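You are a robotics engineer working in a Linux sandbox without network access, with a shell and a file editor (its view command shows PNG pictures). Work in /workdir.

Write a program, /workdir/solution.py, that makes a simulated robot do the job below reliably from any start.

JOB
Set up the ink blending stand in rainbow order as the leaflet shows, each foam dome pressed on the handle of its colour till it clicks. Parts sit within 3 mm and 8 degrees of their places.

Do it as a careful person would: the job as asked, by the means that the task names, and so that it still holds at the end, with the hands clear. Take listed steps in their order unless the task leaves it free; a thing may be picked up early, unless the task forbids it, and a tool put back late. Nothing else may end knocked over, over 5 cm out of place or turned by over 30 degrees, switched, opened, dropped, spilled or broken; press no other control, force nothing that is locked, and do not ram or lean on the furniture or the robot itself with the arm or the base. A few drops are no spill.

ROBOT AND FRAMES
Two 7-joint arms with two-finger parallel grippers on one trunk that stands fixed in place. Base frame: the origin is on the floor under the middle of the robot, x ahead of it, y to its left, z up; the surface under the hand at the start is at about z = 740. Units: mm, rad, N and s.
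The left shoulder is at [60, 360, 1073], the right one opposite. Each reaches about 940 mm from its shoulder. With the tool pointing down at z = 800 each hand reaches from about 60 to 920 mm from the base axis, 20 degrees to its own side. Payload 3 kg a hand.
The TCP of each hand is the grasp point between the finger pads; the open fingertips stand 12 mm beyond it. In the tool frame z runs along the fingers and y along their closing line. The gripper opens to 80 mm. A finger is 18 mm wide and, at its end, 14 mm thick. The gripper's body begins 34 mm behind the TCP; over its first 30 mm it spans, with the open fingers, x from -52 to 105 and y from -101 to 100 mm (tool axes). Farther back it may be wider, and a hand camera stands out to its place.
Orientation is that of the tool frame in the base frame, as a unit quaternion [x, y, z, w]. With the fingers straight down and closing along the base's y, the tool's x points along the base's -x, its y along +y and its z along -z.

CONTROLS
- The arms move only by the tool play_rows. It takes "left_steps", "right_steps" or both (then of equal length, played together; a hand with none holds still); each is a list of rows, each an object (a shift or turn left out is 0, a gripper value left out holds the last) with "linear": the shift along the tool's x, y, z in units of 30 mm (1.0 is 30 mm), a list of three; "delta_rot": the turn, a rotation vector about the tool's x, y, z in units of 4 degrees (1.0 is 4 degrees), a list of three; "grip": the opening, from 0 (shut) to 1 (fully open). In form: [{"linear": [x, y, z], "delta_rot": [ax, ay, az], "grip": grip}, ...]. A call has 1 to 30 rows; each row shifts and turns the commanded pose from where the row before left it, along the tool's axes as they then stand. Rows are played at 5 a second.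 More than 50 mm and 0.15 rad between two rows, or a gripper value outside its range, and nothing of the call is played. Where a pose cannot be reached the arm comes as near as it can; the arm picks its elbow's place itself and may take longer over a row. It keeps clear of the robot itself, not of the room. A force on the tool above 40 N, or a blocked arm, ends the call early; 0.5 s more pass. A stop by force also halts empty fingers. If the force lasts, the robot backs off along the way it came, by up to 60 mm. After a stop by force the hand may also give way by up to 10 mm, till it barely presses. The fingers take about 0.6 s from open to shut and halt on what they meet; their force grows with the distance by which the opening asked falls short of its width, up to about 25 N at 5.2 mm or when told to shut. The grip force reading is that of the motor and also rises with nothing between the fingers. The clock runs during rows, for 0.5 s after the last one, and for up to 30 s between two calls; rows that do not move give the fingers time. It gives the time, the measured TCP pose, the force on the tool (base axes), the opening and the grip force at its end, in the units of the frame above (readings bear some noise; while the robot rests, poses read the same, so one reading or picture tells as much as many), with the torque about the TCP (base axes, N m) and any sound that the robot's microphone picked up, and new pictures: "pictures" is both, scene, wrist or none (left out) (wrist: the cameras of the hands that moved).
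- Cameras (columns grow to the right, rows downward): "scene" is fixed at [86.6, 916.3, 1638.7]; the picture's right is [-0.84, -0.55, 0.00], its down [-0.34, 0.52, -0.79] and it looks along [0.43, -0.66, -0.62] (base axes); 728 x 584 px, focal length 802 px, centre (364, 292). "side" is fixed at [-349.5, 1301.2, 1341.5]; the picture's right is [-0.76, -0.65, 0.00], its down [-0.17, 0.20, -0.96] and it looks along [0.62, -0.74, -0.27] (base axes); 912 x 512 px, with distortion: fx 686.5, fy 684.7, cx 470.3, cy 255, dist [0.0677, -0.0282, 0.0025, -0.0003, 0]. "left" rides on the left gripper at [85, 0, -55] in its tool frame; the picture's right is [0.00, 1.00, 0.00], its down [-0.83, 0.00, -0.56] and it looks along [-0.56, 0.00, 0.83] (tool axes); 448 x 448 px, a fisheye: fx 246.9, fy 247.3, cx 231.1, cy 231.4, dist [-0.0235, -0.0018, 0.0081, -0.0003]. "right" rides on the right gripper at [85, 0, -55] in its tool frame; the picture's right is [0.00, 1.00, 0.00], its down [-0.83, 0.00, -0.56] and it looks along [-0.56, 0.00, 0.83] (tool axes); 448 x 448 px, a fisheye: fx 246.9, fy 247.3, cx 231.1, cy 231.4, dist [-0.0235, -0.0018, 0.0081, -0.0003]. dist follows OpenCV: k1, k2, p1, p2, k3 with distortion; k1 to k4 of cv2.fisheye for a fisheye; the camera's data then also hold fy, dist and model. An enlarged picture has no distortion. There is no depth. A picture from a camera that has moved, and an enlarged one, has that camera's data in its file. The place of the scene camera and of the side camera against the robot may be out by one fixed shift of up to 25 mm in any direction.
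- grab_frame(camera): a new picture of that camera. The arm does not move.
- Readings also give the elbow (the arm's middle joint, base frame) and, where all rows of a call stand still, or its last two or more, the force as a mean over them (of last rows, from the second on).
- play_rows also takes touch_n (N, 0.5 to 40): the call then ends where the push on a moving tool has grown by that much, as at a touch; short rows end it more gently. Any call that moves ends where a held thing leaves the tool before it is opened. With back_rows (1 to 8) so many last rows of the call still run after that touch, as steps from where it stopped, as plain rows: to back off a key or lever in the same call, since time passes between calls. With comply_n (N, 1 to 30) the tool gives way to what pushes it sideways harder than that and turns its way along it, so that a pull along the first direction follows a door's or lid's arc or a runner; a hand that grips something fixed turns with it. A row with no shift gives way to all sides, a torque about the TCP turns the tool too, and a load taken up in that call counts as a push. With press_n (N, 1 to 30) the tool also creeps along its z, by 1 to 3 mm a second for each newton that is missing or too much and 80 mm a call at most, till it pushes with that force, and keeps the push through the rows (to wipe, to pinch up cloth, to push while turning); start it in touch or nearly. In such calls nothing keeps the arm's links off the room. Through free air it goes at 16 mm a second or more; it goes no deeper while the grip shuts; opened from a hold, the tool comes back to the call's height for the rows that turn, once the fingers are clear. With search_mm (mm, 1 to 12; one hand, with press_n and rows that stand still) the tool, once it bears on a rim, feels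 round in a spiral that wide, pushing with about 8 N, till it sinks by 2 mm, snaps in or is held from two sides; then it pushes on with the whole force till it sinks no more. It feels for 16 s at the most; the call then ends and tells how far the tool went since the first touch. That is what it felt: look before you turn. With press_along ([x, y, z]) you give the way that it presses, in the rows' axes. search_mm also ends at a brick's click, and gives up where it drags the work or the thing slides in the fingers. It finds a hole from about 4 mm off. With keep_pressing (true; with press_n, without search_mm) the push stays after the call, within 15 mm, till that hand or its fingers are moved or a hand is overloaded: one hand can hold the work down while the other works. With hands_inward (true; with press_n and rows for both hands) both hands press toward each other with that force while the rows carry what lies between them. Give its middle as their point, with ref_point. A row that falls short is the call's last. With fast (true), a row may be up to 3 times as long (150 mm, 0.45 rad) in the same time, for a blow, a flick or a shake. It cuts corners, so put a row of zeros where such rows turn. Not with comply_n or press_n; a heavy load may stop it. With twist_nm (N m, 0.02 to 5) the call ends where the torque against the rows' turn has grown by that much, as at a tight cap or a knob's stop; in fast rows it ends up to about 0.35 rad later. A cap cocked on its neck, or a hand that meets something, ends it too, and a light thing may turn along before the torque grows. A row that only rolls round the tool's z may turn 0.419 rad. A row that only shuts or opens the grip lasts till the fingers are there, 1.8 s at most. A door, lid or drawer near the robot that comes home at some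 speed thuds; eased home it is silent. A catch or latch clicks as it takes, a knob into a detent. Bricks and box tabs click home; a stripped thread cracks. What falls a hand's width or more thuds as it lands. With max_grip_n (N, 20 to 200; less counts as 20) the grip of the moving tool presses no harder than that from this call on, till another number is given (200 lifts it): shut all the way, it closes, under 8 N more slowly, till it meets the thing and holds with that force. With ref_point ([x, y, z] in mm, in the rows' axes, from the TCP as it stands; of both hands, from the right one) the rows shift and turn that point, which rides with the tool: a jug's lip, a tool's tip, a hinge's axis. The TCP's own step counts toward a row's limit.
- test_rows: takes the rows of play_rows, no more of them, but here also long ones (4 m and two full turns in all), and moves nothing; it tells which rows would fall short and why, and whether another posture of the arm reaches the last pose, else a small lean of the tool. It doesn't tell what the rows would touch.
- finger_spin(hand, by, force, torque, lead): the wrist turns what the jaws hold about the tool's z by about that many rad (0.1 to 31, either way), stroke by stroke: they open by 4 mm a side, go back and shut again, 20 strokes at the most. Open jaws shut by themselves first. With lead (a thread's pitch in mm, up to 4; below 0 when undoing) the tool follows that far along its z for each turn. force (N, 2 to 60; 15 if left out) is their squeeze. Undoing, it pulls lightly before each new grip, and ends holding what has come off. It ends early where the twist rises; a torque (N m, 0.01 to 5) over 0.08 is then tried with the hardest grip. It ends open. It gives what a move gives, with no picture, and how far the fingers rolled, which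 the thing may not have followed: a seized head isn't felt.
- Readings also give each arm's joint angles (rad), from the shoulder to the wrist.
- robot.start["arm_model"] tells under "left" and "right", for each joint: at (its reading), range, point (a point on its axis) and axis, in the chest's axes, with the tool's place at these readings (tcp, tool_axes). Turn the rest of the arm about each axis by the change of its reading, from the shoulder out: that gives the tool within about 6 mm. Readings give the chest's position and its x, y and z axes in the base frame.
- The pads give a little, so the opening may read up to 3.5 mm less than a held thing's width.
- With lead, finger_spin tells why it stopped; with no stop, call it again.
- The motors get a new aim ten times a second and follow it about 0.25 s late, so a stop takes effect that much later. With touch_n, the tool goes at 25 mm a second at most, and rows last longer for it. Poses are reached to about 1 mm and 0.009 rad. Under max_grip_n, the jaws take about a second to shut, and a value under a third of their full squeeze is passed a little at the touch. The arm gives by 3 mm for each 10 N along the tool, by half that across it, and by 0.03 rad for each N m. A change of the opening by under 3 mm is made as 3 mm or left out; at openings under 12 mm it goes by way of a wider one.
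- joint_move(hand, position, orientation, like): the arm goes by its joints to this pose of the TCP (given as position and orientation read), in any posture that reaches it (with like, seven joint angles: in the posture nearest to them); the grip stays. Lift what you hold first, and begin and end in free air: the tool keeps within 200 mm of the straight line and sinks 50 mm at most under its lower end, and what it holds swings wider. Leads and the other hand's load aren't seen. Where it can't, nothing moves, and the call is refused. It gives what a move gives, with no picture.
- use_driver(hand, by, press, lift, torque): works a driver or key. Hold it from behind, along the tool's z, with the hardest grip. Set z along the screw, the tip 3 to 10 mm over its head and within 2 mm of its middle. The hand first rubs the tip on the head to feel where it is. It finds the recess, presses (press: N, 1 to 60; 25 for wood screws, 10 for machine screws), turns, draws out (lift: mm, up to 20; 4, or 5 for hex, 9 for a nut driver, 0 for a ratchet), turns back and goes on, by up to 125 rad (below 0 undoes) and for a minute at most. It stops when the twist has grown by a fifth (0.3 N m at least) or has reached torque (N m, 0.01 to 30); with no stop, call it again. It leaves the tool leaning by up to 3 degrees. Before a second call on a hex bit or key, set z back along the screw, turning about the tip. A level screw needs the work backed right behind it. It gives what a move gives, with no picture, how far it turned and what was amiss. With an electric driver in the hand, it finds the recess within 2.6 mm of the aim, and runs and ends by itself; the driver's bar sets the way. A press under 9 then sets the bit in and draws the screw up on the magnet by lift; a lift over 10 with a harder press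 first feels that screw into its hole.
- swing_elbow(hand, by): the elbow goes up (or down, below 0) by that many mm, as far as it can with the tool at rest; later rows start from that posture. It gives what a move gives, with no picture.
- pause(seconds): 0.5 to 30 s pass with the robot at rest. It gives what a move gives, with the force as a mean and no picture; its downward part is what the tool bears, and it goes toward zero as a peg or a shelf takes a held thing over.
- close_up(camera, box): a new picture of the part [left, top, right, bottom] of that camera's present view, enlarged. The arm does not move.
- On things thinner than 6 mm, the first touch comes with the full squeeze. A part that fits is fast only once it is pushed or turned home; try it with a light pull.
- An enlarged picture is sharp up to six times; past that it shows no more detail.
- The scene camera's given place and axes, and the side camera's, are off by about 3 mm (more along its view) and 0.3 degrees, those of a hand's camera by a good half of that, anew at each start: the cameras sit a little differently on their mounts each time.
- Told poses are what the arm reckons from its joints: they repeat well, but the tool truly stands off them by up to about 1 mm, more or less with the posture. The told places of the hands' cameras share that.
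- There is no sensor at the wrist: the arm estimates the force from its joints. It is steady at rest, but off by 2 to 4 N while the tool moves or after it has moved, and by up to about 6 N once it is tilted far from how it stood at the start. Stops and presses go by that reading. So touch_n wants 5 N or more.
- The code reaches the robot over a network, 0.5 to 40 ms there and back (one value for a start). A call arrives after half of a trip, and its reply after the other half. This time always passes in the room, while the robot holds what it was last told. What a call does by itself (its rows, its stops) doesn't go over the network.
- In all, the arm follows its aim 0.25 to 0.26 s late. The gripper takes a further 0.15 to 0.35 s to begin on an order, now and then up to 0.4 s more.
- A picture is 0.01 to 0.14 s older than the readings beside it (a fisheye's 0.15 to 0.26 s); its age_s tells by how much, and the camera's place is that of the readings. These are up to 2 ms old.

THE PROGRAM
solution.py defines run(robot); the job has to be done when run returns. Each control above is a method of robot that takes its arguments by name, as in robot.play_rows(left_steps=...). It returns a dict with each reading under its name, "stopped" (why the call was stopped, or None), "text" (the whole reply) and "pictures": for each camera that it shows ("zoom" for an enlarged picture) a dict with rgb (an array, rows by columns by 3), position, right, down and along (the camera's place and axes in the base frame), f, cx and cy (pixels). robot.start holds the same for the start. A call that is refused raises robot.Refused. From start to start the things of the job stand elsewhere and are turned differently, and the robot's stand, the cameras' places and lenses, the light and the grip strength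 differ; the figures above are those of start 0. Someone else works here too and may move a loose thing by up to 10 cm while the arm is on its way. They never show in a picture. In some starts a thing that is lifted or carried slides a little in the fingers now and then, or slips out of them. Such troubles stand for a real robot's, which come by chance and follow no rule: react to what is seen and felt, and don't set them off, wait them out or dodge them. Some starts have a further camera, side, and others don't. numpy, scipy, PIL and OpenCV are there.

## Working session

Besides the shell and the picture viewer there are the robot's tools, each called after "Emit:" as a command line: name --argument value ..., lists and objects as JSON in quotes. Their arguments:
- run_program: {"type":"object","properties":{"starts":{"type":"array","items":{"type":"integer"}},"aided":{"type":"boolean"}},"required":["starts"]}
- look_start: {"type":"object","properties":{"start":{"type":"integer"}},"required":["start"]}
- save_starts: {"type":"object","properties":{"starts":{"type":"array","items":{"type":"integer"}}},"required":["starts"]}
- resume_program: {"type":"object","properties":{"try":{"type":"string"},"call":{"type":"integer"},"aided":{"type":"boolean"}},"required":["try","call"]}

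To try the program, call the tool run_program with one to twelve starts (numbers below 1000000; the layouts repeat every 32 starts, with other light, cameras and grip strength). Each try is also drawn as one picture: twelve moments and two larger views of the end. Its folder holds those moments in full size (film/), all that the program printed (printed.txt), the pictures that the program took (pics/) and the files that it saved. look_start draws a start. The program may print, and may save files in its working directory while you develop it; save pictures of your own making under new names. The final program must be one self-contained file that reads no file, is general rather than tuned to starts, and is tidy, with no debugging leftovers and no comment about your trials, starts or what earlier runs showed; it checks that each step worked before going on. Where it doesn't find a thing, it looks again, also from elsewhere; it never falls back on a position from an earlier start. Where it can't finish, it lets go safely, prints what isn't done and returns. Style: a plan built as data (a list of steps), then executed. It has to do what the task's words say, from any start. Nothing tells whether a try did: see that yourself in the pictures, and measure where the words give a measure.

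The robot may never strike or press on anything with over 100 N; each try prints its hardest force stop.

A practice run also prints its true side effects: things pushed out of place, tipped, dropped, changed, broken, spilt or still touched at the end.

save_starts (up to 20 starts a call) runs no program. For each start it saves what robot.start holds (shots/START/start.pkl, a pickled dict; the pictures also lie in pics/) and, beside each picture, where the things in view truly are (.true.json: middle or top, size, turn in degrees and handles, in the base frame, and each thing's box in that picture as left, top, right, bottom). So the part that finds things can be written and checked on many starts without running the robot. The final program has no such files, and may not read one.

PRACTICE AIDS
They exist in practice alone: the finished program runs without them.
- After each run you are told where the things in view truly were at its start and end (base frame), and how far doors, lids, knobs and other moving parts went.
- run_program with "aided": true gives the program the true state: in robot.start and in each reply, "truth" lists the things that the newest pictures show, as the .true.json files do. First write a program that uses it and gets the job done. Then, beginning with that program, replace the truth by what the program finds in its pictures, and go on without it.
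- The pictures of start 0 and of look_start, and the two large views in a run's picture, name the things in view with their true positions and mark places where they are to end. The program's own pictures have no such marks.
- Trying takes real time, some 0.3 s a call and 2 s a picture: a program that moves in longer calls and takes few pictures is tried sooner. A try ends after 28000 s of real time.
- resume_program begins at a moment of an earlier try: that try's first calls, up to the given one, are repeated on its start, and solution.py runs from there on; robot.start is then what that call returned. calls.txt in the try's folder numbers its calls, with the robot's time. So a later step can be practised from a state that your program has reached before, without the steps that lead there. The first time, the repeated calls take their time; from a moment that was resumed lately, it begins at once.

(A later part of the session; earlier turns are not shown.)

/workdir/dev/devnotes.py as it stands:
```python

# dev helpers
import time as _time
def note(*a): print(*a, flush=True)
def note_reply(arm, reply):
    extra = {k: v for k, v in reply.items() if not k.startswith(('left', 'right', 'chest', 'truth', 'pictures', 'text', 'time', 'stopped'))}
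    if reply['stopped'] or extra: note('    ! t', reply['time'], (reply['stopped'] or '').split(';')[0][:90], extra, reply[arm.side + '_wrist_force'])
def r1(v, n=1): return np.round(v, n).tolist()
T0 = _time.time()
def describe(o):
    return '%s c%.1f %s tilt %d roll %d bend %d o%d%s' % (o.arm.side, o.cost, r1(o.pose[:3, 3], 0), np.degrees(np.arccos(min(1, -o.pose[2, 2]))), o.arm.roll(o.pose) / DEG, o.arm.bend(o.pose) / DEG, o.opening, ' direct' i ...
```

```bash
cd /workdir && cat src/10_shapes.py src/30_world.py
```

```text
# ---------------------------------------------------------------- shapes

class Shape:
    """A body, described by the edges that a camera can see of it.

    An edge sample lies between two faces. It is seen where the body's outline runs through it or,
    if it is `lasting`, whenever one of its faces is turned to the camera. At a `coloured` edge the
    body's colour ends in the direction `outward`; the other edges show by contrast alone.
    """
    RAY_STEPS = np.geomspace(0.8, 70, 18)[:, None]

    def __init__(self, depth, lumps):
        self.depth = depth
        self.lumps = lumps
        self.skin = np.concatenate(lumps)
        self.middle = (self.skin.min(0) + self.skin.max(0)) / 2
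        self.samples = np.zeros((0, 17))

    def add(self, points, along, faces, outward=None, coloured=True):
        lasting = outward is not None
        columns = [points, along, *faces, outward if lasting else np.add(*faces), [lasting, coloured]]
        block = np.hstack([np.broadcast_to(c, (len(points), np.shape(c)[-1])) for c in columns])
        self.samples = np.vstack([self.samples, block])

    def add_line(self, start, end, faces, spacing=3.0, **kind):
        count = max(1, round(np.linalg.norm(np.subtract(end, start)) / spacing))
        share = (np.arange(count)[:, None] + 0.5) / count
        self.add(start + share * np.subtract(end, start), np.subtract(end, start), faces, **kind)

    def add_circle(self, centre, radius, faces, outward=None, coloured=True):
        """Faces and outward direction are given as (radial, axial) pairs."""
        radial = around(max(20, round(2.6 * radius)))
        faces = [radial * r + Z * z for r, z in faces]
        outward = None if outward is None else radial * outward[0] + Z * outward[1]
        self.add(centre + radial * radius, np.cross(Z, radial), faces, outward, coloured)

    def edges(self, pose, eye):
        """Points of the edges seen from `eye`, their normals across the line of sight, and their kind."""
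        local_eye = carry(np.linalg.inv(pose), eye)
        sight = self.samples[:, :3] - local_eye
        first, second = ((self.samples[:, k:k + 3] * sight).sum(1) < 0 for k in (6, 9))
        rows = self.samples[np.where(self.samples[:, 15] > 0, first | second, first != second)]
        points, along, lasting, coloured = rows[:, :3], rows[:, 3:6], rows[:, 15] > 0, rows[:, 16] > 0
        ray = unit(points - local_eye)
        across = unit(np.cross(along, ray))
        side = np.sign((across * rows[:, 12:15]).sum(1))[:, None]
        march = ray[:, None] * self.RAY_STEPS
        hidden = (self.depth(points[:, None] - march) > 0.3).any(1)
        backed = (self.depth((points + across * side)[:, None] + march) > 0).any(1)
        seen = ~hidden & ~(backed & coloured & ~lasting)
        points = carry(pose, points[seen])
        normals = unit(np.cross(along[seen] @ pose[:3, :3].T, points - eye)) * side[seen]
        return points, normals, coloured[seen]


def lathe(profile, white):
    """A turned body from its (radius, height) profile; `white` lists the stretches without colour."""
    profile = np.array(profile, float)
    runs = unit(np.diff(profile, axis=0))
    normals = runs[:, ::-1] * [1, -1]
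    heights = profile[1:-1, 1] + 1e-4 * np.arange(len(profile) - 2)

    def depth(points):
        z = points[..., 2]
        wall = np.interp(z, heights, profile[1:-1, 0]) - np.hypot(points[..., 0], points[..., 1])
        return np.minimum(wall, np.minimum(z, profile[-1, 1] - z))

    lumps = [np.concatenate([around(32) * r + Z * z for r, z in np.linspace(a, b, 4)])
             for a, b in zip(profile, profile[1:])]
    shape = Shape(depth, lumps)
    for k, (start, end) in enumerate(zip(profile, profile[1:])):
        coloured = k not in white
        count = round(np.linalg.norm(end - start) / 2.5) if abs(normals[k, 1]) < 0.99 else 0
        faces = [around(48, half) * normals[k, 0] + Z * normals[k, 1] for half in (-0.5, 0.5)]
        for share in (np.arange(count) + 0.5) / max(count, 1):
            r, z = start + share * (end - start)
            shape.add(around(48) * r + Z * z, around(48) * runs[k, 0] + Z * runs[k, 1], faces, coloured=coloured)
        if k and coloured == (k - 1 not in white):
            shape.add_circle(Z * start[1], start[0], normals[k - 1:k + 1], coloured=coloured)
        elif k:
            outward = (runs[k - 1] + runs[k]) * (-1 if coloured else 1)
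            shape.add_circle(Z * start[1], start[0], normals[k - 1:k + 1], outward)
    return shape


def quarter_turns():
    return [turn(Z * k * np.pi / 2) for k in range(4)]


def ink_shape():
    half, height, bevel, label = 18.0, 24.15, 2.0, 15.0
    low, high = np.array([-half, -half, 0]), np.array([half, half, height])
    shape = Shape(lambda points: box_depth(points, low, high) - 0.3, [box_skin(low, high, 4)])
    inner = half - bevel
    for quarter in quarter_turns():
        out, side = quarter[:, 0], quarter[:, 1]
        bottom, top = out * inner + Z * bevel, out * inner + Z * (height - bevel)
        for start, end, a, b in ((bottom - side * inner, bottom + side * inner, out, -Z),
                                 (top - side * inner, top + side * inner, out, Z),
                                 (bottom + side * inner, top + side * inner, out, side)):
            fan = [a * np.cos(t) + b * np.sin(t) for t in np.linspace(0, np.pi / 2, 4)]
            for faces in zip(fan, fan[1:]):
                bulge = unit(np.add(*faces)) * bevel
                shape.add_line(start + bulge, end + bulge, faces)
        corner = out * label + Z * height
        shape.add_line(corner - side * label, corner + side * label, (Z, Z), outward=-out)
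    return shape


def stand_shapes():
    """The stand by its outline, and by the marks on its top: edges, holes and pockets."""
    length, width, step, low, high = 164.75, 64.85, -1.85, 17.9, 28.0
    blocks = [np.array([[-length, -width, 0], [length, width, low]]),
              np.array([[-length, step, 0], [length, width, high]])]
    outline, marks = (Shape(lambda points: np.maximum(*[box_depth(points, *block) for block in blocks]),
                            [box_skin(*block, 8) for block in blocks]) for _ in range(2))
    section = np.array([[0, -width, 0], [0, width, 0], [0, width, high], [0, step, high],
                        [0, step, low], [0, -width, low]])
    for before, corner, after in zip(np.roll(section, 1, 0), section, np.roll(section, -1, 0)):
        face_before, face = unit(np.cross(corner - before, X)), unit(np.cross(after - corner, X))
        lines = [(corner - X * length, corner + X * length, (face_before, face))]
        lines += [(corner + end * length, after + end * length, (face, end)) for end in (X, -X)]
        for start, end, faces in lines:
            outline.add_line(start, end, faces, 6)
            if min(start[2], end[2]) > 0 and max(f[2] for f in faces) > 0.5:
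                marks.add_line(start, end, faces, 6, outward=np.add(*faces), coloured=False)
    for x in COLUMNS:
        marks.add_circle(np.array([x, ROW, high]), 10.52, [(0, 1), (0, 1)], (1, 0), coloured=False)
        for quarter in quarter_turns():
            middle, side = quarter[:, 0] * 18.8 + [x, -ROW, low], quarter[:, 1] * 16.8
            marks.add_line(middle - side, middle + side, (Z, Z), 4, outward=quarter[:, 0], coloured=False)
    return {"stand": outline, "marks": marks}


def board_shape(rails=()):
    half, rail = np.array([109.5, 112, 0]), np.array([17, 100, 0])
    blocks = [np.array([-half, half + Z * 9])] + [X * x + np.array([-rail, rail + Z * 24.5]) for x in rails]
    shape = Shape(lambda points: np.max([box_depth(points, *block) for block in blocks], 0),
                  [box_skin(*block, 8) for block in blocks])
    for quarter, (z, face) in product(quarter_turns(), ((0, -Z), (9, Z))):
        out, side = quarter[:, 0], quarter[:, 1]
        shape.add_line((out - side) * half + Z * z, (out + side) * half + Z * z, (out, face), 6)
    for x, y in product(rails, (-68, 0, 68)):
        shape.add_circle(np.array([x, y, 24.5]), 10.5, [(0, 1), (0, 1)], (1, 0), coloured=False)
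    return shape


RAILS = (10.5, 73.5)
COLUMNS, ROW = np.arange(-130, 131, 52), 34     # x of the stand's six places; y of its holes, and -y of its pockets
SHAPES = {
    **stand_shapes(), "board": board_shape(), "rack": board_shape(RAILS), "ink": ink_shape(),
    "handle": lathe([(0, 0), (8.35, 0), (9.64, 1.1), (9.91, 24), (7.41, 35.3), (7.97, 43.3), (15.77, 50.5),
                     (15.77, 61.75), (15.52, 62), (6.06, 62), (6.06, 67.1), (4.7, 68.5), (0, 68.5)], white=(9, 10, 11)),
    "dome": lathe([(0, 0), (15.83, 0), (15.83, 7.18), (15.9, 13.9), (13.4, 18.9), (7.5, 22), (0.5, 23), (0, 23)],
                  white=(0, 1)),
}

# ---------------------------------------------------------------- what is known of the table

BOARD_TOP = TABLE + 9
LEAFLET_WIDTH, LEAFLET_DEPTH, LEAFLET_SLOPE = 420, 150, 1.73
AREA = grid(np.arange(280, 1140, 4), np.arange(-1020, 640, 4), [TABLE])[:, :, 0]
SEATS = {"ink": (-ROW, 10), "handle": (ROW, 8), "dome": (ROW, 70)}   # y and z of a part's base on the stand
SURE = {"ink": 0.38, "handle": 0.52, "dome": 0.68}                # support that tells a part from others of its colour


@dataclass(eq=False)
class Part:
    kind: str
    colour: str
    pose: np.ndarray = None
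    done: bool = False          # it sits in its seat
    clicked: bool = False       # a dome that has been pressed home
    last_place: np.ndarray = None
    misses: list = field(default_factory=list)

    @property
    def shape(self):
        return SHAPES[self.kind]

    @property
    def middle(self):
        return carry(self.pose, self.shape.middle)

    def lumps(self, grown=1.0):
        middle = self.shape.middle
        return [carry(self.pose, middle + (lump - middle) * grown) for lump in self.shape.lumps]

    def respun(self, pose, like):
        """A round part's turn about its axis does not show, so it is kept as it is in another pose."""
        return pose if self.kind == "ink" else pointed(frame(pose[:3, 3], like[:3, :3]), unit(pose[:3, 2]))

    def leanings(self, pose):
        """Starts for a fit near a pose; a dome's outline is too round to lead from one tilt to another."""
        leans = around(6) * 22 * DEG if self.kind == "dome" else []
        return [pose] + [leant(pose, self.shape.middle, lean) for lean in leans]

    def __str__(self):
        return f"{self.colour} {self.kind}"


def resting_poses(kind, floors, upset):
    """The ways in which a part can rest on floors of these heights; `upset` adds those after a fall."""
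    ways = {"ink": [(0, 15, 90)], "handle": [(0, 360, 360), (83, 20, 360)], "dome": [(0, 360, 360)]}[kind]
    if upset:
        ways += {"ink": [(90, 20, 360), (180, 15, 90)], "handle": [(25, 45, 360)],
                 "dome": [(180, 360, 360), (30, 60, 360), (90, 45, 360), (135, 45, 360)]}[kind]
    axes = [turn(Z * yaw * DEG) @ turn(Y * tilt * DEG) for tilt, step, last in ways for yaw in range(0, last, step)]
    return [frame(Z * (floor - (SHAPES[kind].skin @ a[2]).min()), a) for a in axes for floor in floors]


def nearest_views(views, point, count):
    seeing = [view for view in views if view.sees(point)]
    return sorted(seeing, key=lambda view: np.linalg.norm(view.eye - point) / view.focal[0])[:count]


class World:
    def __init__(self):
        self.parts = [Part(kind, colour) for kind in SEATS for colour in RAINBOW]
        self.stand = None
        self.boards = []
        self.leaflet = None
        self.back_wall = self.right_wall = None
        self.bare = None

    def part(self, kind, colour):
        return next(p for p in self.parts if (p.kind, p.colour) == (kind, colour))

    def others(self, part=None):
        return [p for p in self.parts if p is not part and p.pose is not None]

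    def seat(self, part):
        """Where a part belongs; a dome belongs on its handle as that stands."""
        handle = self.part("handle", part.colour)
        if part.kind == "dome" and handle.done:
            return frame(carry(handle.pose, Z * 68.5) - Z * 6.5, self.stand[:3, :3])
        return self.stand @ frame((COLUMNS[RAINBOW.index(part.colour)], *SEATS[part.kind]))

    def clear_view(self, view, point, but=None, lumps=()):
        """The view without what lies before a point: wood, these lumps, and all parts but one."""
        distance = np.linalg.norm(point - view.eye)
        cover = [lump for other in self.others(but) for lump in other.lumps(1.06)
                 if np.linalg.norm(lump.mean(0) - view.eye) < distance and np.linalg.norm(other.middle - point) < 170]
        return view.hiding(cover + list(lumps), self.in_wood)

    def find_room(self, views):
        """Walls, leaflet, boards and the bare stretches of the table."""
        (light, colourful, wood), seen = mosaic(
            views, lambda v: (np.log(v.rgb.mean(-1) + 0.02), v.hsv[..., 1], v.mask("board")), AREA)
        self.bare = (colourful < 0.18) & (light > -0.9) & (seen > 0.3)
        xs, ys = AREA[:, 0, 0], AREA[0, :, 1]
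        rise = np.zeros_like(light)
        rise[1:-1] = np.clip(light[2:] - light[:-2], -0.15, 0.15) * (xs[1:-1, None] > 740) * self.bare[2:]
        self.leaflet = best_rectangle(rise, AREA, (8, LEAFLET_WIDTH), 20, np.arange(-12, 13) * DEG)[1]

        def groove(profile, places, first, last):
            depth = np.minimum(np.roll(profile, 5), np.roll(profile, -5)) - profile
            return places[np.argmax(np.where((places > first) & (places < last), depth, -9))]

        beside = (np.abs(ys - self.leaflet[1, 3]) > 300) & (ys > -700) & (ys < 450)
        self.back_wall = groove(np.median(light[:, beside], 1), xs, self.leaflet[0, 3] + LEAFLET_DEPTH, 1115)
        self.right_wall = groove(np.median(light[(xs > 400) & (xs < 950)], 0), ys, -995, -620)
        self.boards = []
        for _ in range(2):
            score, pose = best_rectangle(wood, AREA, (222, 228), 14, np.arange(-45, 45, 1.5) * DEG)
            if score > 0.25:
                self.boards.append(self.fit_board(pose, nearest_views(views, pose[:3, 3], 4)))
                wood = wood * (np.linalg.norm(AREA - pose[:3, 3], axis=-1) > 160)

    @staticmethod
    def fit_board(pose, views):
        """Kind and pose of a board; one that shows dark holes is a rack with rails."""
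        holes = np.array([[x, y, 24] for x, y in product(RAILS, (-68, 0, 68))])
        poses = [pose @ frame(axes=quarter) for quarter in quarter_turns()]
        places = np.array([carry(p, np.vstack([holes, holes + Y * 24])) for p in poses])
        value = mosaic(views, lambda v: [v.hsv[..., 2]], places)[0][0]
        shade = value[:, :6].mean(1) / np.median(value[:, 6:])
        kind = "rack" if shade.min() < 0.74 else "board"
        return kind, fit(SHAPES[kind], "board", poses[shade.argmin()], views, (8, 5, 3, 2.5), ON_TABLE)[0]

    def find_stand(self, views):
        """Look for the stand anywhere in the views; tell whether it was found."""
        places = AREA + Z * 20
        (wood,), seen = mosaic(views, lambda v: [v.mask("stand")], places)
        evidence = (wood - 0.3) * np.minimum(seen * 5, 1)
        pose = best_rectangle(evidence, places, (332, 132), 16, np.arange(0, 180, 2) * DEG)[1]
        poses = [pose, pose @ frame(axes=turn(Z * np.pi))]
        if self.stand is None:
            rows = np.array([carry(p, [[x, ROW, 28] for x in COLUMNS]) for p in poses])
            pose = poses[mosaic(views, lambda v: [v.rgb.mean(-1)], rows)[0][0].mean(1).argmin()]
        else:
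            pose = max(poses, key=lambda p: p[:3, 0] @ self.stand[:3, 0])
        pose = fit(SHAPES["stand"], "stand", pose, views, (10, 6, 4, 3), ON_TABLE)[0]
        return self.fit_stand(nearest_views(views, pose[:3, 3], 4) or views, pose)

    def fit_stand(self, views, guess):
        """Take the stand's pose from the marks on its top; tell whether they are there."""
        start = slide_onto_marks(SHAPES["marks"], at_height(guess, TABLE), views, 8)
        pose, support = fit(SHAPES["marks"], "stand", start, views, (2.5, 2, 1.2, 0.8), FLAT)
        self.dbg = (pose, support)  # dev
        found = support > 0.4 and abs(pose[2, 3] - TABLE) < 5
        if found:
            self.move_stand(pose)
        return found

    def move_stand(self, pose):
        pose = frame(pose[:3, 3], turn(Z * np.arctan2(pose[1, 0], pose[0, 0])))
        for part in self.parts:
            if part.done:
                part.pose = pose @ np.linalg.inv(self.stand) @ part.pose
        self.stand = pose

    def find_parts(self, wanted, views, upset=False):
        """Look for these parts anywhere in the views; those that are not found get no pose."""
        for part in wanted:
            part.pose = None
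        colours = sorted({part.colour for part in wanted})
        levels = np.array([mosaic(views, lambda v: [v.mask(c) for c in colours], AREA + Z * height)[0]
                           for height in (12, 24, 38, 58)])
        floor = self.floor_height(AREA)
        in_front = ~self.behind_leaflet(AREA)
        for colour, votes in zip(colours, levels.swapaxes(0, 1)):
            votes = np.max([cv2.GaussianBlur(v, (0, 0), 1.8) for v in votes], 0) * in_front
            peaks = np.argwhere((votes == cv2.dilate(votes, np.ones((9, 9)))) & (votes > 0.2))
            finds = []
            for i, j in sorted(peaks, key=lambda peak: -votes[tuple(peak)])[:8]:
                near = floor[max(i - 5, 0):i + 6, max(j - 5, 0):j + 6]
                floors = {near.min(), min(near.max(), BOARD_TOP), *([floor[i, j]] if upset else [])}
                chosen = nearest_views(views, AREA[i, j] + Z * 25, 4)
                for part in wanted:
                    if part.colour == colour and chosen:
                        start = search(part.shape, colour, resting_poses(part.kind, floors, upset),
                                       AREA[i, j], 28 if part.kind == "handle" else 17.5, chosen)
                        finds.append((*fit(part.shape, colour, start, chosen, (5, 4, 3, 2), LOOSE), part))
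            for pose, support, part in sorted(finds, key=lambda find: -find[1]):
                middle = carry(pose, part.shape.middle)
                taken = any(other.colour == colour and other.shape.depth(carry(np.linalg.inv(other.pose), middle)) > -7
                            for other in self.others())
                if part.pose is None and support > SURE[part.kind] and not taken:
                    part.pose = pose
                    part.dbg = (support, sorted([round(f[1], 2) for f in finds if f[2] is part])[::-1])  # dev

    def is_seated(self, part):
        error = np.linalg.inv(self.seat(part)) @ part.pose
        yaw = abs(wrap(4 * np.arctan2(error[1, 0], error[0, 0]))) / 4 if part.kind == "ink" else 0
        rise = {"ink": 2.5, "handle": 3.0, "dome": 4.2}[part.kind]
        return np.linalg.norm(error[:2, 3]) < 3 and abs(error[2, 3]) < rise and max(tilt_of(error), yaw) < 7 * DEG

    def loose_near(self, point, radius, but):
        """The parts that are not in their seats and lie near a point, the nearest first."""
        distances = {part: np.linalg.norm((part.middle - point)[:2]) for part in self.others(but) if not part.done}
        return sorted((part for part in distances if distances[part] < radius), key=distances.get)

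    def behind_leaflet(self, places):
        local = carry(np.linalg.inv(self.leaflet), places)
        return (local[..., 0] > 5) & (np.abs(local[..., 1]) < LEAFLET_WIDTH / 2)

    def floor_height(self, places):
        """Height of the table, a board, a rail or the stand under these places."""
        height = np.full(places.shape[:-1], TABLE)
        for kind, pose in self.boards + [("stand", self.stand)]:
            local = carry(np.linalg.inv(pose), places)[..., :2]
            for lump in SHAPES[kind].lumps:
                over = box_depth(local, lump.min(0)[:2], lump.max(0)[:2]) > 0
                height[over] = np.maximum(height[over], TABLE + lump[:, 2].max())
        return height

    def in_wood(self, points):
        """Which points lie in the stand or in a rail."""
        height = self.floor_height(points)
        return (height > BOARD_TOP + 1) & (points[..., 2] < height + 0.5)

    def solids(self, but):
        """Convex lumps of everything on and around the table, save one part."""
        lumps = [carry(pose, lump) for kind, pose in self.boards + [("stand", self.stand)] for lump in SHAPES[kind].lumps]
        lumps += [lump for other in self.others(but) for lump in other.lumps()]
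        half = LEAFLET_WIDTH / 2 + 2
        lumps += [carry(self.leaflet, box_skin((x, -half, 0), (240, half, (x + 4) * LEAFLET_SLOPE), 999))
                  for x in range(0, LEAFLET_DEPTH, 3)]
        return lumps + [box_skin((self.back_wall - 6, -1200, 0), (1300, 900, 2000), 9999),
                        box_skin((0, -1200, 0), (1300, self.right_wall + 6, 2000), 9999)]


class Relief:
    """The height of the highest thing over each place of the table."""
    CORNER, CELL, SIZE = np.array([0, -1200]), 1.5, (850, 1400)

    def __init__(self, lumps):
        self.heights = np.full(self.SIZE, TABLE, np.float32)
        self.widened = {}
        for lump in sorted(lumps, key=lambda lump: lump[:, 2].max()):
            outline = cv2.convexHull(self.cells(lump)[:, ::-1].astype(np.int32))
            cv2.fillConvexPoly(self.heights, outline, max(lump[:, 2].max(), TABLE))

    def cells(self, points):
        return np.rint((points[..., :2] - self.CORNER) / self.CELL).astype(int)

    def overlap(self, points, margin):
        """How far each set of points has to rise to clear everything within `margin` to its sides."""
        if margin not in self.widened:
            disc = cv2.getStructuringElement(cv2.MORPH_ELLIPSE, (2 * round(margin / self.CELL) + 1,) * 2)
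            self.widened[margin] = cv2.dilate(self.heights, disc)
        heights = self.widened[margin].take(self.cells(points) @ [self.SIZE[1], 1], mode="clip")
        return (heights - points[..., 2]).max(-1)
```

```bash
cd /workdir && cat src/20_vision.py; cat build.py; python3 build.py dev; cat dev/notes.py 2>/dev/null
```

```text
# ---------------------------------------------------------------- pictures

# Hue range in degrees, saturation range and least brightness, with the table's top taken as white.
TINTS = {
    "red": (-15, 13, 0.38, 2, 0.1), "orange": (13, 33, 0.62, 2, 0.45), "yellow": (40, 62, 0.54, 2, 0.3),
    "green": (85, 170, 0.28, 2, 0.1), "blue": (195, 240, 0.32, 2, 0.1), "purple": (245, 305, 0.27, 2, 0.1),
    "stand": (18, 40, 0.42, 0.72, 0.15), "board": (20, 44, 0.20, 0.43, 0.45),
}
FISHEYE_RADIUS = 238
HAND_BODY = [box_skin((-21, y, -75), (22, y + 26, -33), 13) for y in range(-104, 104, 26)]
FINGER = [box_skin((-9, 0, -6), (9, 14, 12), 9),
          np.vstack([box_skin((-9, 7, -7), (9, 15, -5), 9), box_skin((-11, 11, -34), (11, 26, -22), 8)])]


def finger_lumps(opening):
    return [(lump + Y * opening / 2) * [1, side, 1] for lump in FINGER for side in (1, -1)]


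def sample(image, pixels):
    """Bilinear look-up at an array of (column, row) pairs; 0 outside the picture."""
    pixels = np.asarray(pixels, np.float32) - 0.5
    return cv2.remap(image, pixels, None, cv2.INTER_LINEAR, borderMode=cv2.BORDER_CONSTANT)


class View:
    """One picture of a hand's camera, white-balanced, with what is needed to project into it."""

    def __init__(self, picture, tool, opening, offset, white):
        self.picture, self.tool, self.opening = picture, tool, opening
        self.axes = np.array([picture["right"], picture["down"], picture["along"]])
        self.eye = picture["position"] + tool[:3, :3] @ offset
        self.rgb = (picture["rgb"] / white).astype(np.float32)
        self.hsv = cv2.cvtColor(self.rgb, cv2.COLOR_RGB2HSV)
        self.fisheye = picture.get("model") == "fisheye"
        self.centre = np.array([picture["cx"], picture["cy"]])
        self.focal = np.array([picture["f"], picture.get("fy", picture["f"])])
        self.masks, self.solid = {}, None
        rows, columns = np.indices(self.rgb.shape[:2])
        lens = np.hypot(columns - self.centre[0], rows - self.centre[1]) < FISHEYE_RADIUS
        self.open = (lens | (not self.fisheye)).astype(np.float32)
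        self.past_body = self.open = self.clear_of(carry(tool, lump) for lump in HAND_BODY)
        self.open = self.clear_of(carry(tool, lump) for lump in finger_lumps(opening))

    def project(self, points):
        x, y, z = np.moveaxis((points - self.eye) @ self.axes.T, -1, 0)
        if self.fisheye:
            radius = np.hypot(x, y) + 1e-9
            angle = np.minimum(np.arctan2(radius, z), 1.6)
            scale = angle * np.polyval([*self.picture["dist"][::-1], 1], angle * angle) / radius
        else:
            scale = 1 / np.maximum(z, 5)
        return np.stack([x * scale, y * scale], -1) * self.focal + self.centre

    def ray(self, pixel):
        flat = (pixel - self.centre) / self.focal
        if self.fisheye:
            flat = cv2.fisheye.undistortPoints(flat.reshape(1, 1, 2), np.eye(3), np.array(self.picture["dist"]))
        return unit(np.append(flat, 1) @ self.axes)

    def clear_of(self, lumps):
        """Mask of the pixels that neither the hand nor these convex lumps cover."""
        clear = self.open.copy()
        for lump in lumps:
            outline = cv2.convexHull(np.clip(self.project(lump), -2e4, 2e4).astype(np.int32))
            cv2.fillConvexPoly(clear, outline, 0)
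        return clear

    def hiding(self, cover, solid=None):
        """This view without what some lumps cover, and without the points that `solid` tells to be buried."""
        view = copy(self)
        view.open, view.solid = self.clear_of(cover), solid
        return view

    def of_held(self):
        """This view for a part that is between the fingers."""
        view = copy(self)
        view.open, view.solid = self.past_body, self.in_fingers
        return view

    def in_fingers(self, points):
        """Which points lie in the fingers or in the shade right beside their pads."""
        x, y, z = np.moveaxis(carry(np.linalg.inv(self.tool), points), -1, 0)
        return (np.abs(x) < 10.5) & (np.abs(y) > self.opening / 2 - 2) & (z < 13.5)

    def sees(self, point):
        return sample(self.open, self.project(point)[None, None])[0, 0] > 0.9

    def shows(self, tint, point):
        """Whether the tint is within a few mm of where a point appears."""
        pixels = self.project(point + grid(*[np.arange(-6, 7, 3)] * 3).reshape(1, -1, 3))
        return sample(self.mask(tint), pixels).mean() > 0.08

    def mask(self, tint):
        """How much each pixel, from 0 to 1, has this tint."""
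        if tint not in self.masks:
            first, last, pale, deep, dark = TINTS[tint]
            hue, saturation, value = cv2.split(self.hsv)
            off_hue = np.abs((hue - (first + last) / 2 + 180) % 360 - 180) - (last - first) / 2
            margin = np.minimum.reduce([-off_hue / 5, (saturation - pale) / 0.12,
                                        (deep - saturation) / 0.12, (value - dark) / 0.1])
            self.masks[tint] = np.clip(margin + 0.5, 0, 1)
        return self.masks[tint]


# ---------------------------------------------------------------- fitting shapes to pictures

LOOSE = np.array([8, 8, 8, 0.3, 0.3, 0.3])
FLAT = np.array([8, 8, 2, 0.004, 0.004, 0.2])
ON_TABLE = np.array([8, 8, 0.01, 1e-4, 1e-4, 0.2])
FINE = (3, 2, 2, 1.2, 1.2, 0.8)


def contrast_of(first, second):
    return np.linalg.norm(first - second, axis=-1) / (np.linalg.norm(first + second, axis=-1) / 2 + 0.3)


def measure_edges(shape, tint, pose, view, reach):
    """Look across each edge for where it is in the picture.

    Returns points, normals, offsets along the normals, strengths (0 to 1), kinds and mm per pixel.
    """
    points, normals, coloured = shape.edges(pose, view.eye)
    pixel = np.linalg.norm(pose[:3, 3] - view.eye) / view.focal[0]
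    if len(points):
        pixel = np.median(np.linalg.norm(points - view.eye, axis=1)) / view.focal[0]
        rim = view.project(points[:, None] + normals[:, None] * (np.array([[-2.5], [0], [2.5]]) * pixel))
        keep = (sample(view.open, rim).min(1) > 0.9) & (coloured | (reach <= max(2.5, 2.5 * pixel)))
        if view.solid:
            sight = points[:, None] + unit(view.eye - points)[:, None] * np.arange(0, 40, 4)[:, None]
            keep &= ~view.solid(sight).any(1)
        points, normals, coloured = points[keep], normals[keep], coloured[keep]
    if not len(points):
        return points, normals, np.zeros(0), np.zeros(0), coloured, pixel
    step = max(0.8 * pixel, reach / 12)
    span = int(np.ceil(reach / step))
    offsets = np.arange(-span - 3, span + 4) * step
    pixels = view.project(points[:, None] + normals[:, None] * offsets[:, None])
    rgb, mask, free = sample(view.rgb, pixels), sample(view.mask(tint), pixels), sample(view.open, pixels) > 0.9

    def drop(values):
        return (values[:, 1:-5] + values[:, 2:-4] - values[:, 4:-2] - values[:, 5:-1]) / 2

    contrast = np.linalg.norm(drop(rgb), axis=-1) / (np.linalg.norm(rgb[:, 3:-3], axis=-1) + 0.3)
    strength = np.where(coloured[:, None], drop(mask), contrast / (contrast + 0.12))
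    strength = np.maximum(strength, 0) * (free[:, 1:-5] & free[:, 5:-1])
    best = np.argmax(strength * (contrast + 0.1) * np.exp(-0.5 * (offsets[3:-3] / reach) ** 2), 1)
    index = np.arange(len(points))
    near = rgb[index[:, None], best[:, None] + np.arange(7)]
    inner, outer = near[:, :2].mean(1, keepdims=True), near[:, -2:].mean(1, keepdims=True)
    share = ((near[:, 1:-1] - outer) * (inner - outer)).sum(-1) / (((inner - outer) ** 2).sum(-1) + 1e-6)
    found = offsets[best + 3] + (np.clip(share, 0, 1).sum(1) - 2.5) * step
    return points, normals, found, strength[index, best], coloured, pixel


def fit(shape, tint, pose, views, reaches, slack):
    """Refine a pose on the edges in the views, looking less far in each round.

    `slack` tells how far (three shifts, three turns) the pose may be off. Returns the pose and its support:
    the share of the edges (of the coloured ones, if it has any) that are where it puts them.
    """
    stiffness = np.diag(1 / np.square(slack))
    moved, support = np.zeros(6), 0.0
    for reach in reaches:
        middle = carry(pose, shape.middle)
        rows = []
        for view in views:
            points, normals, found, strength, coloured, pixel = measure_edges(shape, tint, pose, view, reach)
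            rows.append(np.column_stack([normals, np.cross(points - middle, normals), found, strength, coloured,
                                         np.full(len(found), pixel)]))
        rows = np.vstack(rows)
        if len(rows) < 12:
            return pose, 0.0
        slopes, (found, strength, coloured, pixel) = rows[:, :6], rows[:, 6:].T
        trust = strength ** 2 / (pixel ** 2 + 0.2 ** 2)
        change = np.zeros(6)
        for width in (1.0, 0.5, 0.25, 0.2):
            scale = np.maximum(reach * width, 0.7 * pixel)
            weighted = slopes.T * (trust / (1 + ((found - slopes @ change) / scale) ** 2) ** 2)
            change = np.linalg.solve(weighted @ slopes + stiffness, weighted @ found - stiffness @ moved)
        moved += change
        pose = frame(middle + change[:3], turn(change[3:])) @ frame(-middle) @ pose
        hit = np.abs(found - slopes @ change) < np.maximum(1.2 * pixel, 0.7)
        counted = coloured if coloured.any() else np.ones(len(rows))
        support = (np.minimum(strength * 2, 1) * hit * counted).sum() / max(counted.sum(), 12 if coloured.any() else 50)
    return pose, support


def best_fit(shape, tint, starts, view, reaches, likely):
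    """Of the fits from several starts the one whose edges agree most closely; `likely` is an axis that is favoured."""
    def merit(result):
        _, _, found, strength, coloured, _ = measure_edges(shape, tint, result[0], view, 0.8)
        hits = np.minimum(strength * 2, 1) * np.exp(-(found / 0.35) ** 2)
        return (hits[coloured].sum() / max(coloured.sum(), 12) + (hits[~coloured] - 0.3).sum() / 40
                + 0.08 * (unit(result[0][:3, 2]) @ likely > np.cos(7 * DEG)))

    return max((fit(shape, tint, start, [view], reaches, LOOSE) for start in starts), key=merit)


def search(shape, tint, rests, centre, radius, views):
    """The pose, out of resting poses slid over a grid around `centre`, that fits the outlines best."""
    steps = np.arange(-radius, radius + 1, 3.5)
    shifts = grid(steps, steps, [0]).reshape(-1, 3)
    best = (-np.inf, None)
    for rest in rests:
        pose = shifted(rest, (centre - carry(rest, shape.middle)) * [1, 1, 0])
        middle = carry(pose, shape.middle)
        gain, count = np.zeros(len(shifts)), 10.0
        for view in views:
            points, normals, coloured = shape.edges(pose, view.eye)
            points, normals = points[coloured][::2], normals[coloured][::2]
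            slide = (view.project(middle + shifts) - view.project(middle))[:, None]
            inner, outer = (view.project(points + normals * gap) + slide for gap in (-2.2, 2.2))
            free = sample(view.open, outer)
            gain += ((sample(view.mask(tint), inner) - sample(view.mask(tint), outer)) * free).sum(1)
            count += free.sum(1)
        score = gain / count
        if score.max() > best[0]:
            best = (score.max(), shifted(pose, shifts[score.argmax()]))
    return best[1]


def slide_onto_marks(shape, pose, views, radius):
    """The pose slid sideways to where the edges of a shape without colour show the most contrast."""
    steps = np.arange(-radius, radius + 0.1, 1.0)
    shifts = grid(steps, steps, [0]).reshape(-1, 1, 3)
    gain, count = np.zeros(len(shifts)), 20.0
    for view in views:
        points, normals, _ = shape.edges(pose, view.eye)
        gaps = normals * np.maximum(1.2 * np.linalg.norm(points - view.eye, axis=1) / view.focal[0], 0.8)[:, None]
        inner, outer = (view.project(points + shifts + gap) for gap in (-gaps, gaps))
        contrast = contrast_of(sample(view.rgb, inner), sample(view.rgb, outer))
        free = np.minimum(sample(view.open, inner), sample(view.open, outer)) > 0.9
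        gain += (free * contrast / (contrast + 0.12)).sum(1)
        count += free.sum(1)
    return shifted(pose, shifts[np.argmax(gain / count), 0])


def mosaic(views, layers, places):
    """Mean of picture layers over the views at a grid of places; near views count most."""
    total, weights = 0.0, 1e-3
    for view in views:
        pixels = view.project(places)
        weight = sample(view.open, pixels) / (1 + (np.linalg.norm(places - view.eye, axis=-1) / 450) ** 6)
        total = total + np.array([sample(layer, pixels) for layer in layers(view)]) * weight
        weights = weights + weight
    return total / weights, weights


def best_rectangle(evidence, places, size, rim, yaws):
    """Pose on the table of the rectangle that has the most evidence inside and the least in its rim."""
    cell = places[1, 0, 0] - places[0, 0, 0]
    steps = np.arange(-round(max(size) * 0.8 / cell), round(max(size) * 0.8 / cell) + 1) * cell
    best = (-np.inf, None)
    for yaw in yaws:
        local = np.abs(grid(steps, steps, [0])[:, :, 0] @ turn(Z * yaw))[..., :2] - np.divide(size, 2)
        inside, wider = (np.clip(0.5 - (local - margin).max(-1) / cell, 0, 1) for margin in (0, rim))
        kernel = inside / inside.sum() - (wider - inside) / (wider - inside).sum()
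        score = cv2.filter2D(evidence.astype(np.float32), -1, kernel, borderType=cv2.BORDER_CONSTANT)
        if score.max() > best[0]:
            x, y, _ = places.reshape(-1, 3)[score.argmax()]
            best = (score.max(), frame((x, y, TABLE), turn(Z * yaw)))
    return best


def table_white(pictures):
    """The colour of the bare table, which fills most of the upper part of a hand's picture."""
    pixels = np.concatenate([p["rgb"][15:130, 110:350].reshape(-1, 3) for p in pictures]).astype(float) + 1
    blueness = pixels[:, 2] / pixels[:, 0]
    return np.median(pixels[blueness > np.median(blueness) - 0.08], 0)


def camera_offset(views):
    """How far the camera sits off its told place, in tool axes, judged by the two open finger pads."""
    view = views[0]
    brightest = np.max([cv2.GaussianBlur(v.rgb.mean(-1), (0, 0), 0.7) for v in views], 0)
    across, pads = np.zeros((3, 3)), np.zeros(3)
    for side in (1, -1):
        pad = np.array([2.1, side * (view.opening / 2 + 4), 1.2])
        corner = view.project(carry(view.tool, pad)).astype(int) - 42
        patch = brightest[corner[1]:corner[1] + 84, corner[0]:corner[0] + 84]
        dark = np.clip((1.9 - patch / np.median(patch[36:48, 36:48])) / 0.5 + 0.5, 0, 1)
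        labels = cv2.connectedComponents((dark > 0).astype(np.uint8))[1]
        dark = dark * (labels == np.bincount(labels[36:48, 36:48].ravel()).argmax())
        pixel = corner + 0.5 + (np.indices(dark.shape)[::-1] * dark).sum((1, 2)) / dark.sum()
        ray = view.ray(pixel) @ view.tool[:3, :3]
        across += np.eye(3) - np.outer(ray, ray)
        pads += (np.eye(3) - np.outer(ray, ray)) @ pad
    offset = np.linalg.solve(across, pads) - carry(np.linalg.inv(view.tool), view.eye)
    return offset if np.linalg.norm(offset) < 8 else np.zeros(3)

import glob,sys
src=''.join(open(f).read() for f in sorted(glob.glob('/workdir/src/*.py')))
dev=src+open('/workdir/dev/devnotes.py').read()
open('/workdir/dev/sol.py','w').write(dev)
if 'final' in sys.argv:
    open('/workdir/solution.py','w').write(''.join(l for l in src.splitlines(True) if not l.rstrip().endswith('# dev')).rstrip()+'\n')
elif len(sys.argv)>1: open('/workdir/solution.py','w').write(dev+''.join(open(a).read() for a in sys.argv[1:] if a!='dev'))
```

Emit:
run_program --starts '[0,3]'

```text
start 0: the program ran to its end; ended at 1121 s after 855 calls; force stops 0; side effects: none; picture: runs/014_start0/film.png
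truly, at the start (base frame, mm): blending stand middle [571.0, -97.0, 754.0], turned 179.0 degrees; blending ink middle [870.0, -477.0, 752.0], turned -58.0 degrees; blending handle middle [625.0, 225.0, 783.0], turned -137.0 degrees; blending ink middle [615.0, -428.0, 761.0], turned -30.0 degrees; blending handle middle [777.0, 415.0, 774.0], turned 91.0 degrees; blending ink middle [536.0, -543.0, 752.0], turned -32.0 degrees; blending handle middle [677.0, 288.0, 783.0], turned -90.0 degrees; blending ink middle [696.0, -473.0, 761.0], turned 165.0 degrees; blending handle middle [669.0, 54.0, 774.0], turned -89.0 degrees; blending ink middle [541.0, -213.0, 752.0], turned -135.0 degrees; blending handle middle [677.0, 220.0, 783.0], turned -90.0 degrees; blending ink middle [714.0, -342.0, 761.0], turned 18.0 degrees; blending handle middle [664.0, 360.0, 774.0], turned -112.0 degrees; foam dome middle [525.0, -364.0, 751.0], turned 83.0 degrees; foam dome middle [863.0, 249.0, 751.0], turned 28.0 degrees; foam dome middle [600.0, -332.0, 760.0], turned -90.0 degrees
truly, at the end (base frame, mm): blending stand middle [571.0, -97.0, 754.0], turned 179.0 degrees; blending ink middle [701.0, -65.0, 762.0], turned -1.0 degrees; blending handle middle [701.0, -133.0, 782.0], turned -162.0 degrees; blending ink middle [649.0, -65.0, 762.0], turned -91.0 degrees; blending handle middle [648.0, -132.0, 782.0], turned 76.0 degrees; blending ink middle [597.0, -64.0, 762.0], turned 89.0 degrees; blending handle middle [596.0, -131.0, 782.0], turned -124.0 degrees; blending ink middle [545.0, -63.0, 762.0], turned -1.0 degrees; blending handle middle [545.0, -131.0, 782.0], turned -109.0 degrees; blending ink middle [494.0, -62.0, 762.0], turned -90.0 degrees; blending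 handle middle [492.0, -130.0, 782.0], turned -125.0 degrees; blending ink middle [801.0, -139.0, 758.0], turned -168.0 degrees; blending handle middle [441.0, -130.0, 782.0], turned -162.0 degrees; foam dome middle [701.0, -133.0, 822.0], turned 101.0 degrees; foam dome middle [648.0, -132.0, 822.0], turned 1.0 degrees; foam dome middle [596.0, -131.0, 822.0], turned -64.0 degrees
.2 [701.0, -132.0, 843.0] tilt 0 roll -35 bend 44 o0
    pressed 15 [2.4, 1.3, 0.9] [-2.0, -0.3, 13.7] False
    pressed 23 [3.5, 1.9, 0.7] [-2.0, 0.8, 21.8] False
    pressed 30 [3.8, 2.2, 0.6] [-2.2, 1.0, 29.4] False
    pressed 30 [3.8, 2.2, 0.6] [-2.2, 0.9, 29.5] False
Setback: the right arm did not get there: out of reach
    place seatings right c0.2 [645.0, -134.0, 845.0] tilt 0 roll -36 bend 38 o0
    pressed 15 [2.3, 0.2, -0.8] [-1.6, -0.4, 15.5] False
    pressed 23 [3.1, 0.4, -1.1] [-1.0, -0.8, 22.0] False
    pressed 30 [4.0, 0.8, -1.3] [-0.3, -2.5, 30.3] False
    pressed 30 [4.1, 1.1, -1.4] [0.0, -2.4, 28.5] False
Setback: the right arm did not get there: out of reach
    place seatings right c0.4 [544.0, -132.0, 844.0] tilt 0 roll -41 bend 30 o0
    pressed 15 [1.7, 0.2, -0.1] [-0.8, -1.4, 14.9] False
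    pressed 23 [2.3, 0.9, 0.0] [-1.8, -1.5, 25.1] False
    pressed 30 [3.1, 1.2, 0.1] [-2.0, -1.1, 30.1] False
    pressed 30 [3.2, 1.3, 0.1] [-1.8, -0.9, 30.0] False
Setback: the right arm did not get there: out of reach
green ink  t 1056.5 real 2038
green ink  t 1056.5 real 2040
green ink  t 1056.5 real 2041
green ink  t 1056.5 real 2043
green ink  t 1056.5 real 2044
purple ink  t 1056.5 real 2047
purple ink  t 1056.5 real 2050
purple ink  t 1056.5 real 2053
purple ink  t 1056.5 real 2056
purple ink  t 1056.5 real 2059
    place seatings right c0.4 [701.0, -132.0, 843.0] tilt 0 roll -35 bend 44 o0
    pressed 15 [1.7, 0.3, 1.0] [-2.1, 0.5, 14.0] False
    pressed 23 [2.2, 0.8, 0.9] [-1.9, -0.4, 23.4] False
    pressed 30 [3.4, 1.1, 0.7] [-2.4, 0.2, 29.5] False
    pressed 30 [3.6, 1.5, 0.7] [-2.2, 0.0, 29.6] False
Setback: the right arm did not get there: out of reach
    place seatings right c0.1 [645.0, -134.0, 845.0] tilt 0 roll -36 bend 38 o0
    pressed 15 [2.2, 0.7, -1.1] [-0.7, -0.6, 14.3] False
    pressed 23 [3.2, 0.5, -1.3] [-0.7, -0.9, 22.1] False
    pressed 30 [3.8, 0.9, -1.5] [0.0, -1.0, 29.4] False
    pressed 30 [4.1, 0.3, -1.3] [-0.3, -0.8, 28.2] False
Setback: the right arm did not get there: out of reach
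    place seatings right c0.3 [544.0, -132.0, 844.0] tilt 0 roll -41 bend 30 o0
    pressed 15 [1.9, 0.3, 0.1] [-1.6, 0.3, 15.7] False
    pressed 23 [2.8, 0.8, -0.1] [-2.2, -0.2, 23.7] False
    pressed 30 [3.2, 1.3, -0.1] [-1.3, 1.0, 28.9] False
    pressed 30 [3.3, 1.2, -0.1] [-1.0, 0.6, 29.3] False
Setback: the right arm did not get there: out of reach
Not done: green ink, purple ink, red dome, orange dome, green dome

start 3: the program crashed; ended at 41 s after 22 calls; force stops 0; side effects: bl ink red is still touched; picture: runs/014_start3/film.png
truly, at the start (base frame, mm): blending stand middle [625.0, -90.0, 754.0], turned -90.0 degrees; blending ink middle [740.0, -483.0, 761.0], turned -83.0 degrees; blending handle middle [677.0, 152.0, 783.0], turned -90.0 degrees; blending ink middle [650.0, -458.0, 761.0], turned 101.0 degrees; blending handle middle [511.0, 26.0, 774.0], turned 18.0 degrees; blending ink middle [867.0, -338.0, 752.0], turned 40.0 degrees; blending handle middle [677.0, 288.0, 783.0], turned -90.0 degrees; blending ink middle [673.0, -328.0, 761.0], turned -97.0 degrees; blending handle middle [959.0, 272.0, 774.0], turned 139.0 degrees; blending ink middle [509.0, -202.0, 752.0], turned -11.0 degrees; blending handle middle [620.0, 159.0, 783.0], turned -62.0 degrees; blending ink middle [609.0, -388.0, 761.0], turned 35.0 degrees; blending handle middle [481.0, 322.0, 774.0], turned 49.0 degrees; foam dome middle [526.0, -384.0, 751.0], turned 150.0 degrees; foam dome middle [756.0, 26.0, 751.0], turned 16.0 degrees; foam dome middle [548.0, -294.0, 758.0], turned 131.0 degrees
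truly, at the end (base frame, mm): blending stand middle [625.0, -90.0, 754.0], turned -90.0 degrees; blending ink middle [589.0, 40.0, 901.0], turned -90.0 degrees; blending handle middle [677.0, 152.0, 783.0], turned -90.0 degrees; blending ink middle [650.0, -458.0, 761.0], turned 101.0 degrees; blending handle middle [511.0, 26.0, 774.0], turned 18.0 degrees; blending ink middle [867.0, -338.0, 752.0], turned 40.0 degrees; blending handle middle [677.0, 288.0, 783.0], turned -90.0 degrees; blending ink middle [673.0, -328.0, 761.0], turned -97.0 degrees; blending handle middle [959.0, 272.0, 774.0], turned 139.0 degrees; blending ink middle [509.0, -202.0, 752.0], turned -11.0 degrees; blending handle middle [620.0, 159.0, 783.0], turned -62.0 degrees; blending ink middle [609.0, -388.0, 761.0], turned 35.0 degrees; blending handle middle [481.0, 322.0, 774.0], turned 49.0 degrees; foam dome middle [526.0, -384.0, 751.0], turned 150.0 degrees; foam dome middle [756.0, 26.0, 751.0], turned 16.0 degrees; foam dome middle [548.0, -294.0, 758.0], turned 131.0 degrees
red ink  t 10.7 real 28
    grasp right c1.6 [740.0, -482.0, 776.0] tilt 2 roll -27 bend 39 o48 direct
    seen red ink [740.7, -482.7, 749.6] tilt 0.2 sup 1.0 moved 1.1
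    grasp right c1.2 [741.0, -483.0, 776.0] tilt 0 roll -28 bend 40 o48 direct
    seen red ink [740.6, -482.1, 749.1] tilt 0.1 sup 1.0 moved 0.7
    shut 35.3 23.8 at [0.3, -0.4, 0.3]
    hold [-0.2, 0.6, 26.4] axis [0.2, -0.1] was [0.2, 0.5, 26.8] sup 1.0 w 35.3
    place seatings right c2.0 [590.0, 41.0, 778.0] tilt 0 roll -82 bend 37 o0
    stand [1.9, -1.0, 3.1] sup 0.96
Traceback (most recent call last):
  File "solution.py", line 1632, in run
    getattr(job, step)(*arguments)
    ~~~~~~~~~~~~~~~~~~^^^^^^^^^^^^
  File "solution.py", line 1554, in seat
    self.move(part, True)
    ~~~~~~~~~^^^^^^^^^^^^
  File "solution.py", line 1498, in move
    self.deliver(grasp.direct)
    ~~~~~~~~~~~~^^^^^^^^^^^^^^
  File "solution.py", line 1487, in deliver
    return act(pose)
  File "solution.py", line 1461, in insert
    self.check_around(view, replace(part, pose=self.world.seat(part)))
    ~~~~~~~~~~~~~~~~~^^^^^^^^^^^^^^^^^^^^^^^^^^^^^^^^^^^^^^^^^^^^^^^^^
  File "solution.py", line 1300, in check_around
    self.world.find_parts([other], [view], upset=True)
    ~~~~~~~~~~~~~~~~~~~~~^^^^^^^^^^^^^^^^^^^^^^^^^^^^^
  File "solution.py", line 738, in find_parts
    start = search(part.shape, colour, resting_poses(part.kind, floors, upset),
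  File "solution.py", line 485, in search
    free = sample(view.open, outer)
  File "solution.py", line 294, in sample
    return cv2.remap(image, pixels, None, cv2.INTER_LINEAR, borderMode=cv2.BORDER_CONSTANT)
           ~~~~~~~~~^^^^^^^^^^^^^^^^^^^^^^^^^^^^^^^^^^^^^^^^^^^^^^^^^^^^^^^^^^^^^^^^^^^^^^^
cv2.error: OpenCV(4.12.0) /io/opencv/modules/imgproc/src/imgwarp.cpp:1703: error: (-215:Assertion failed) !_map1.empty() in function 'remap'
```

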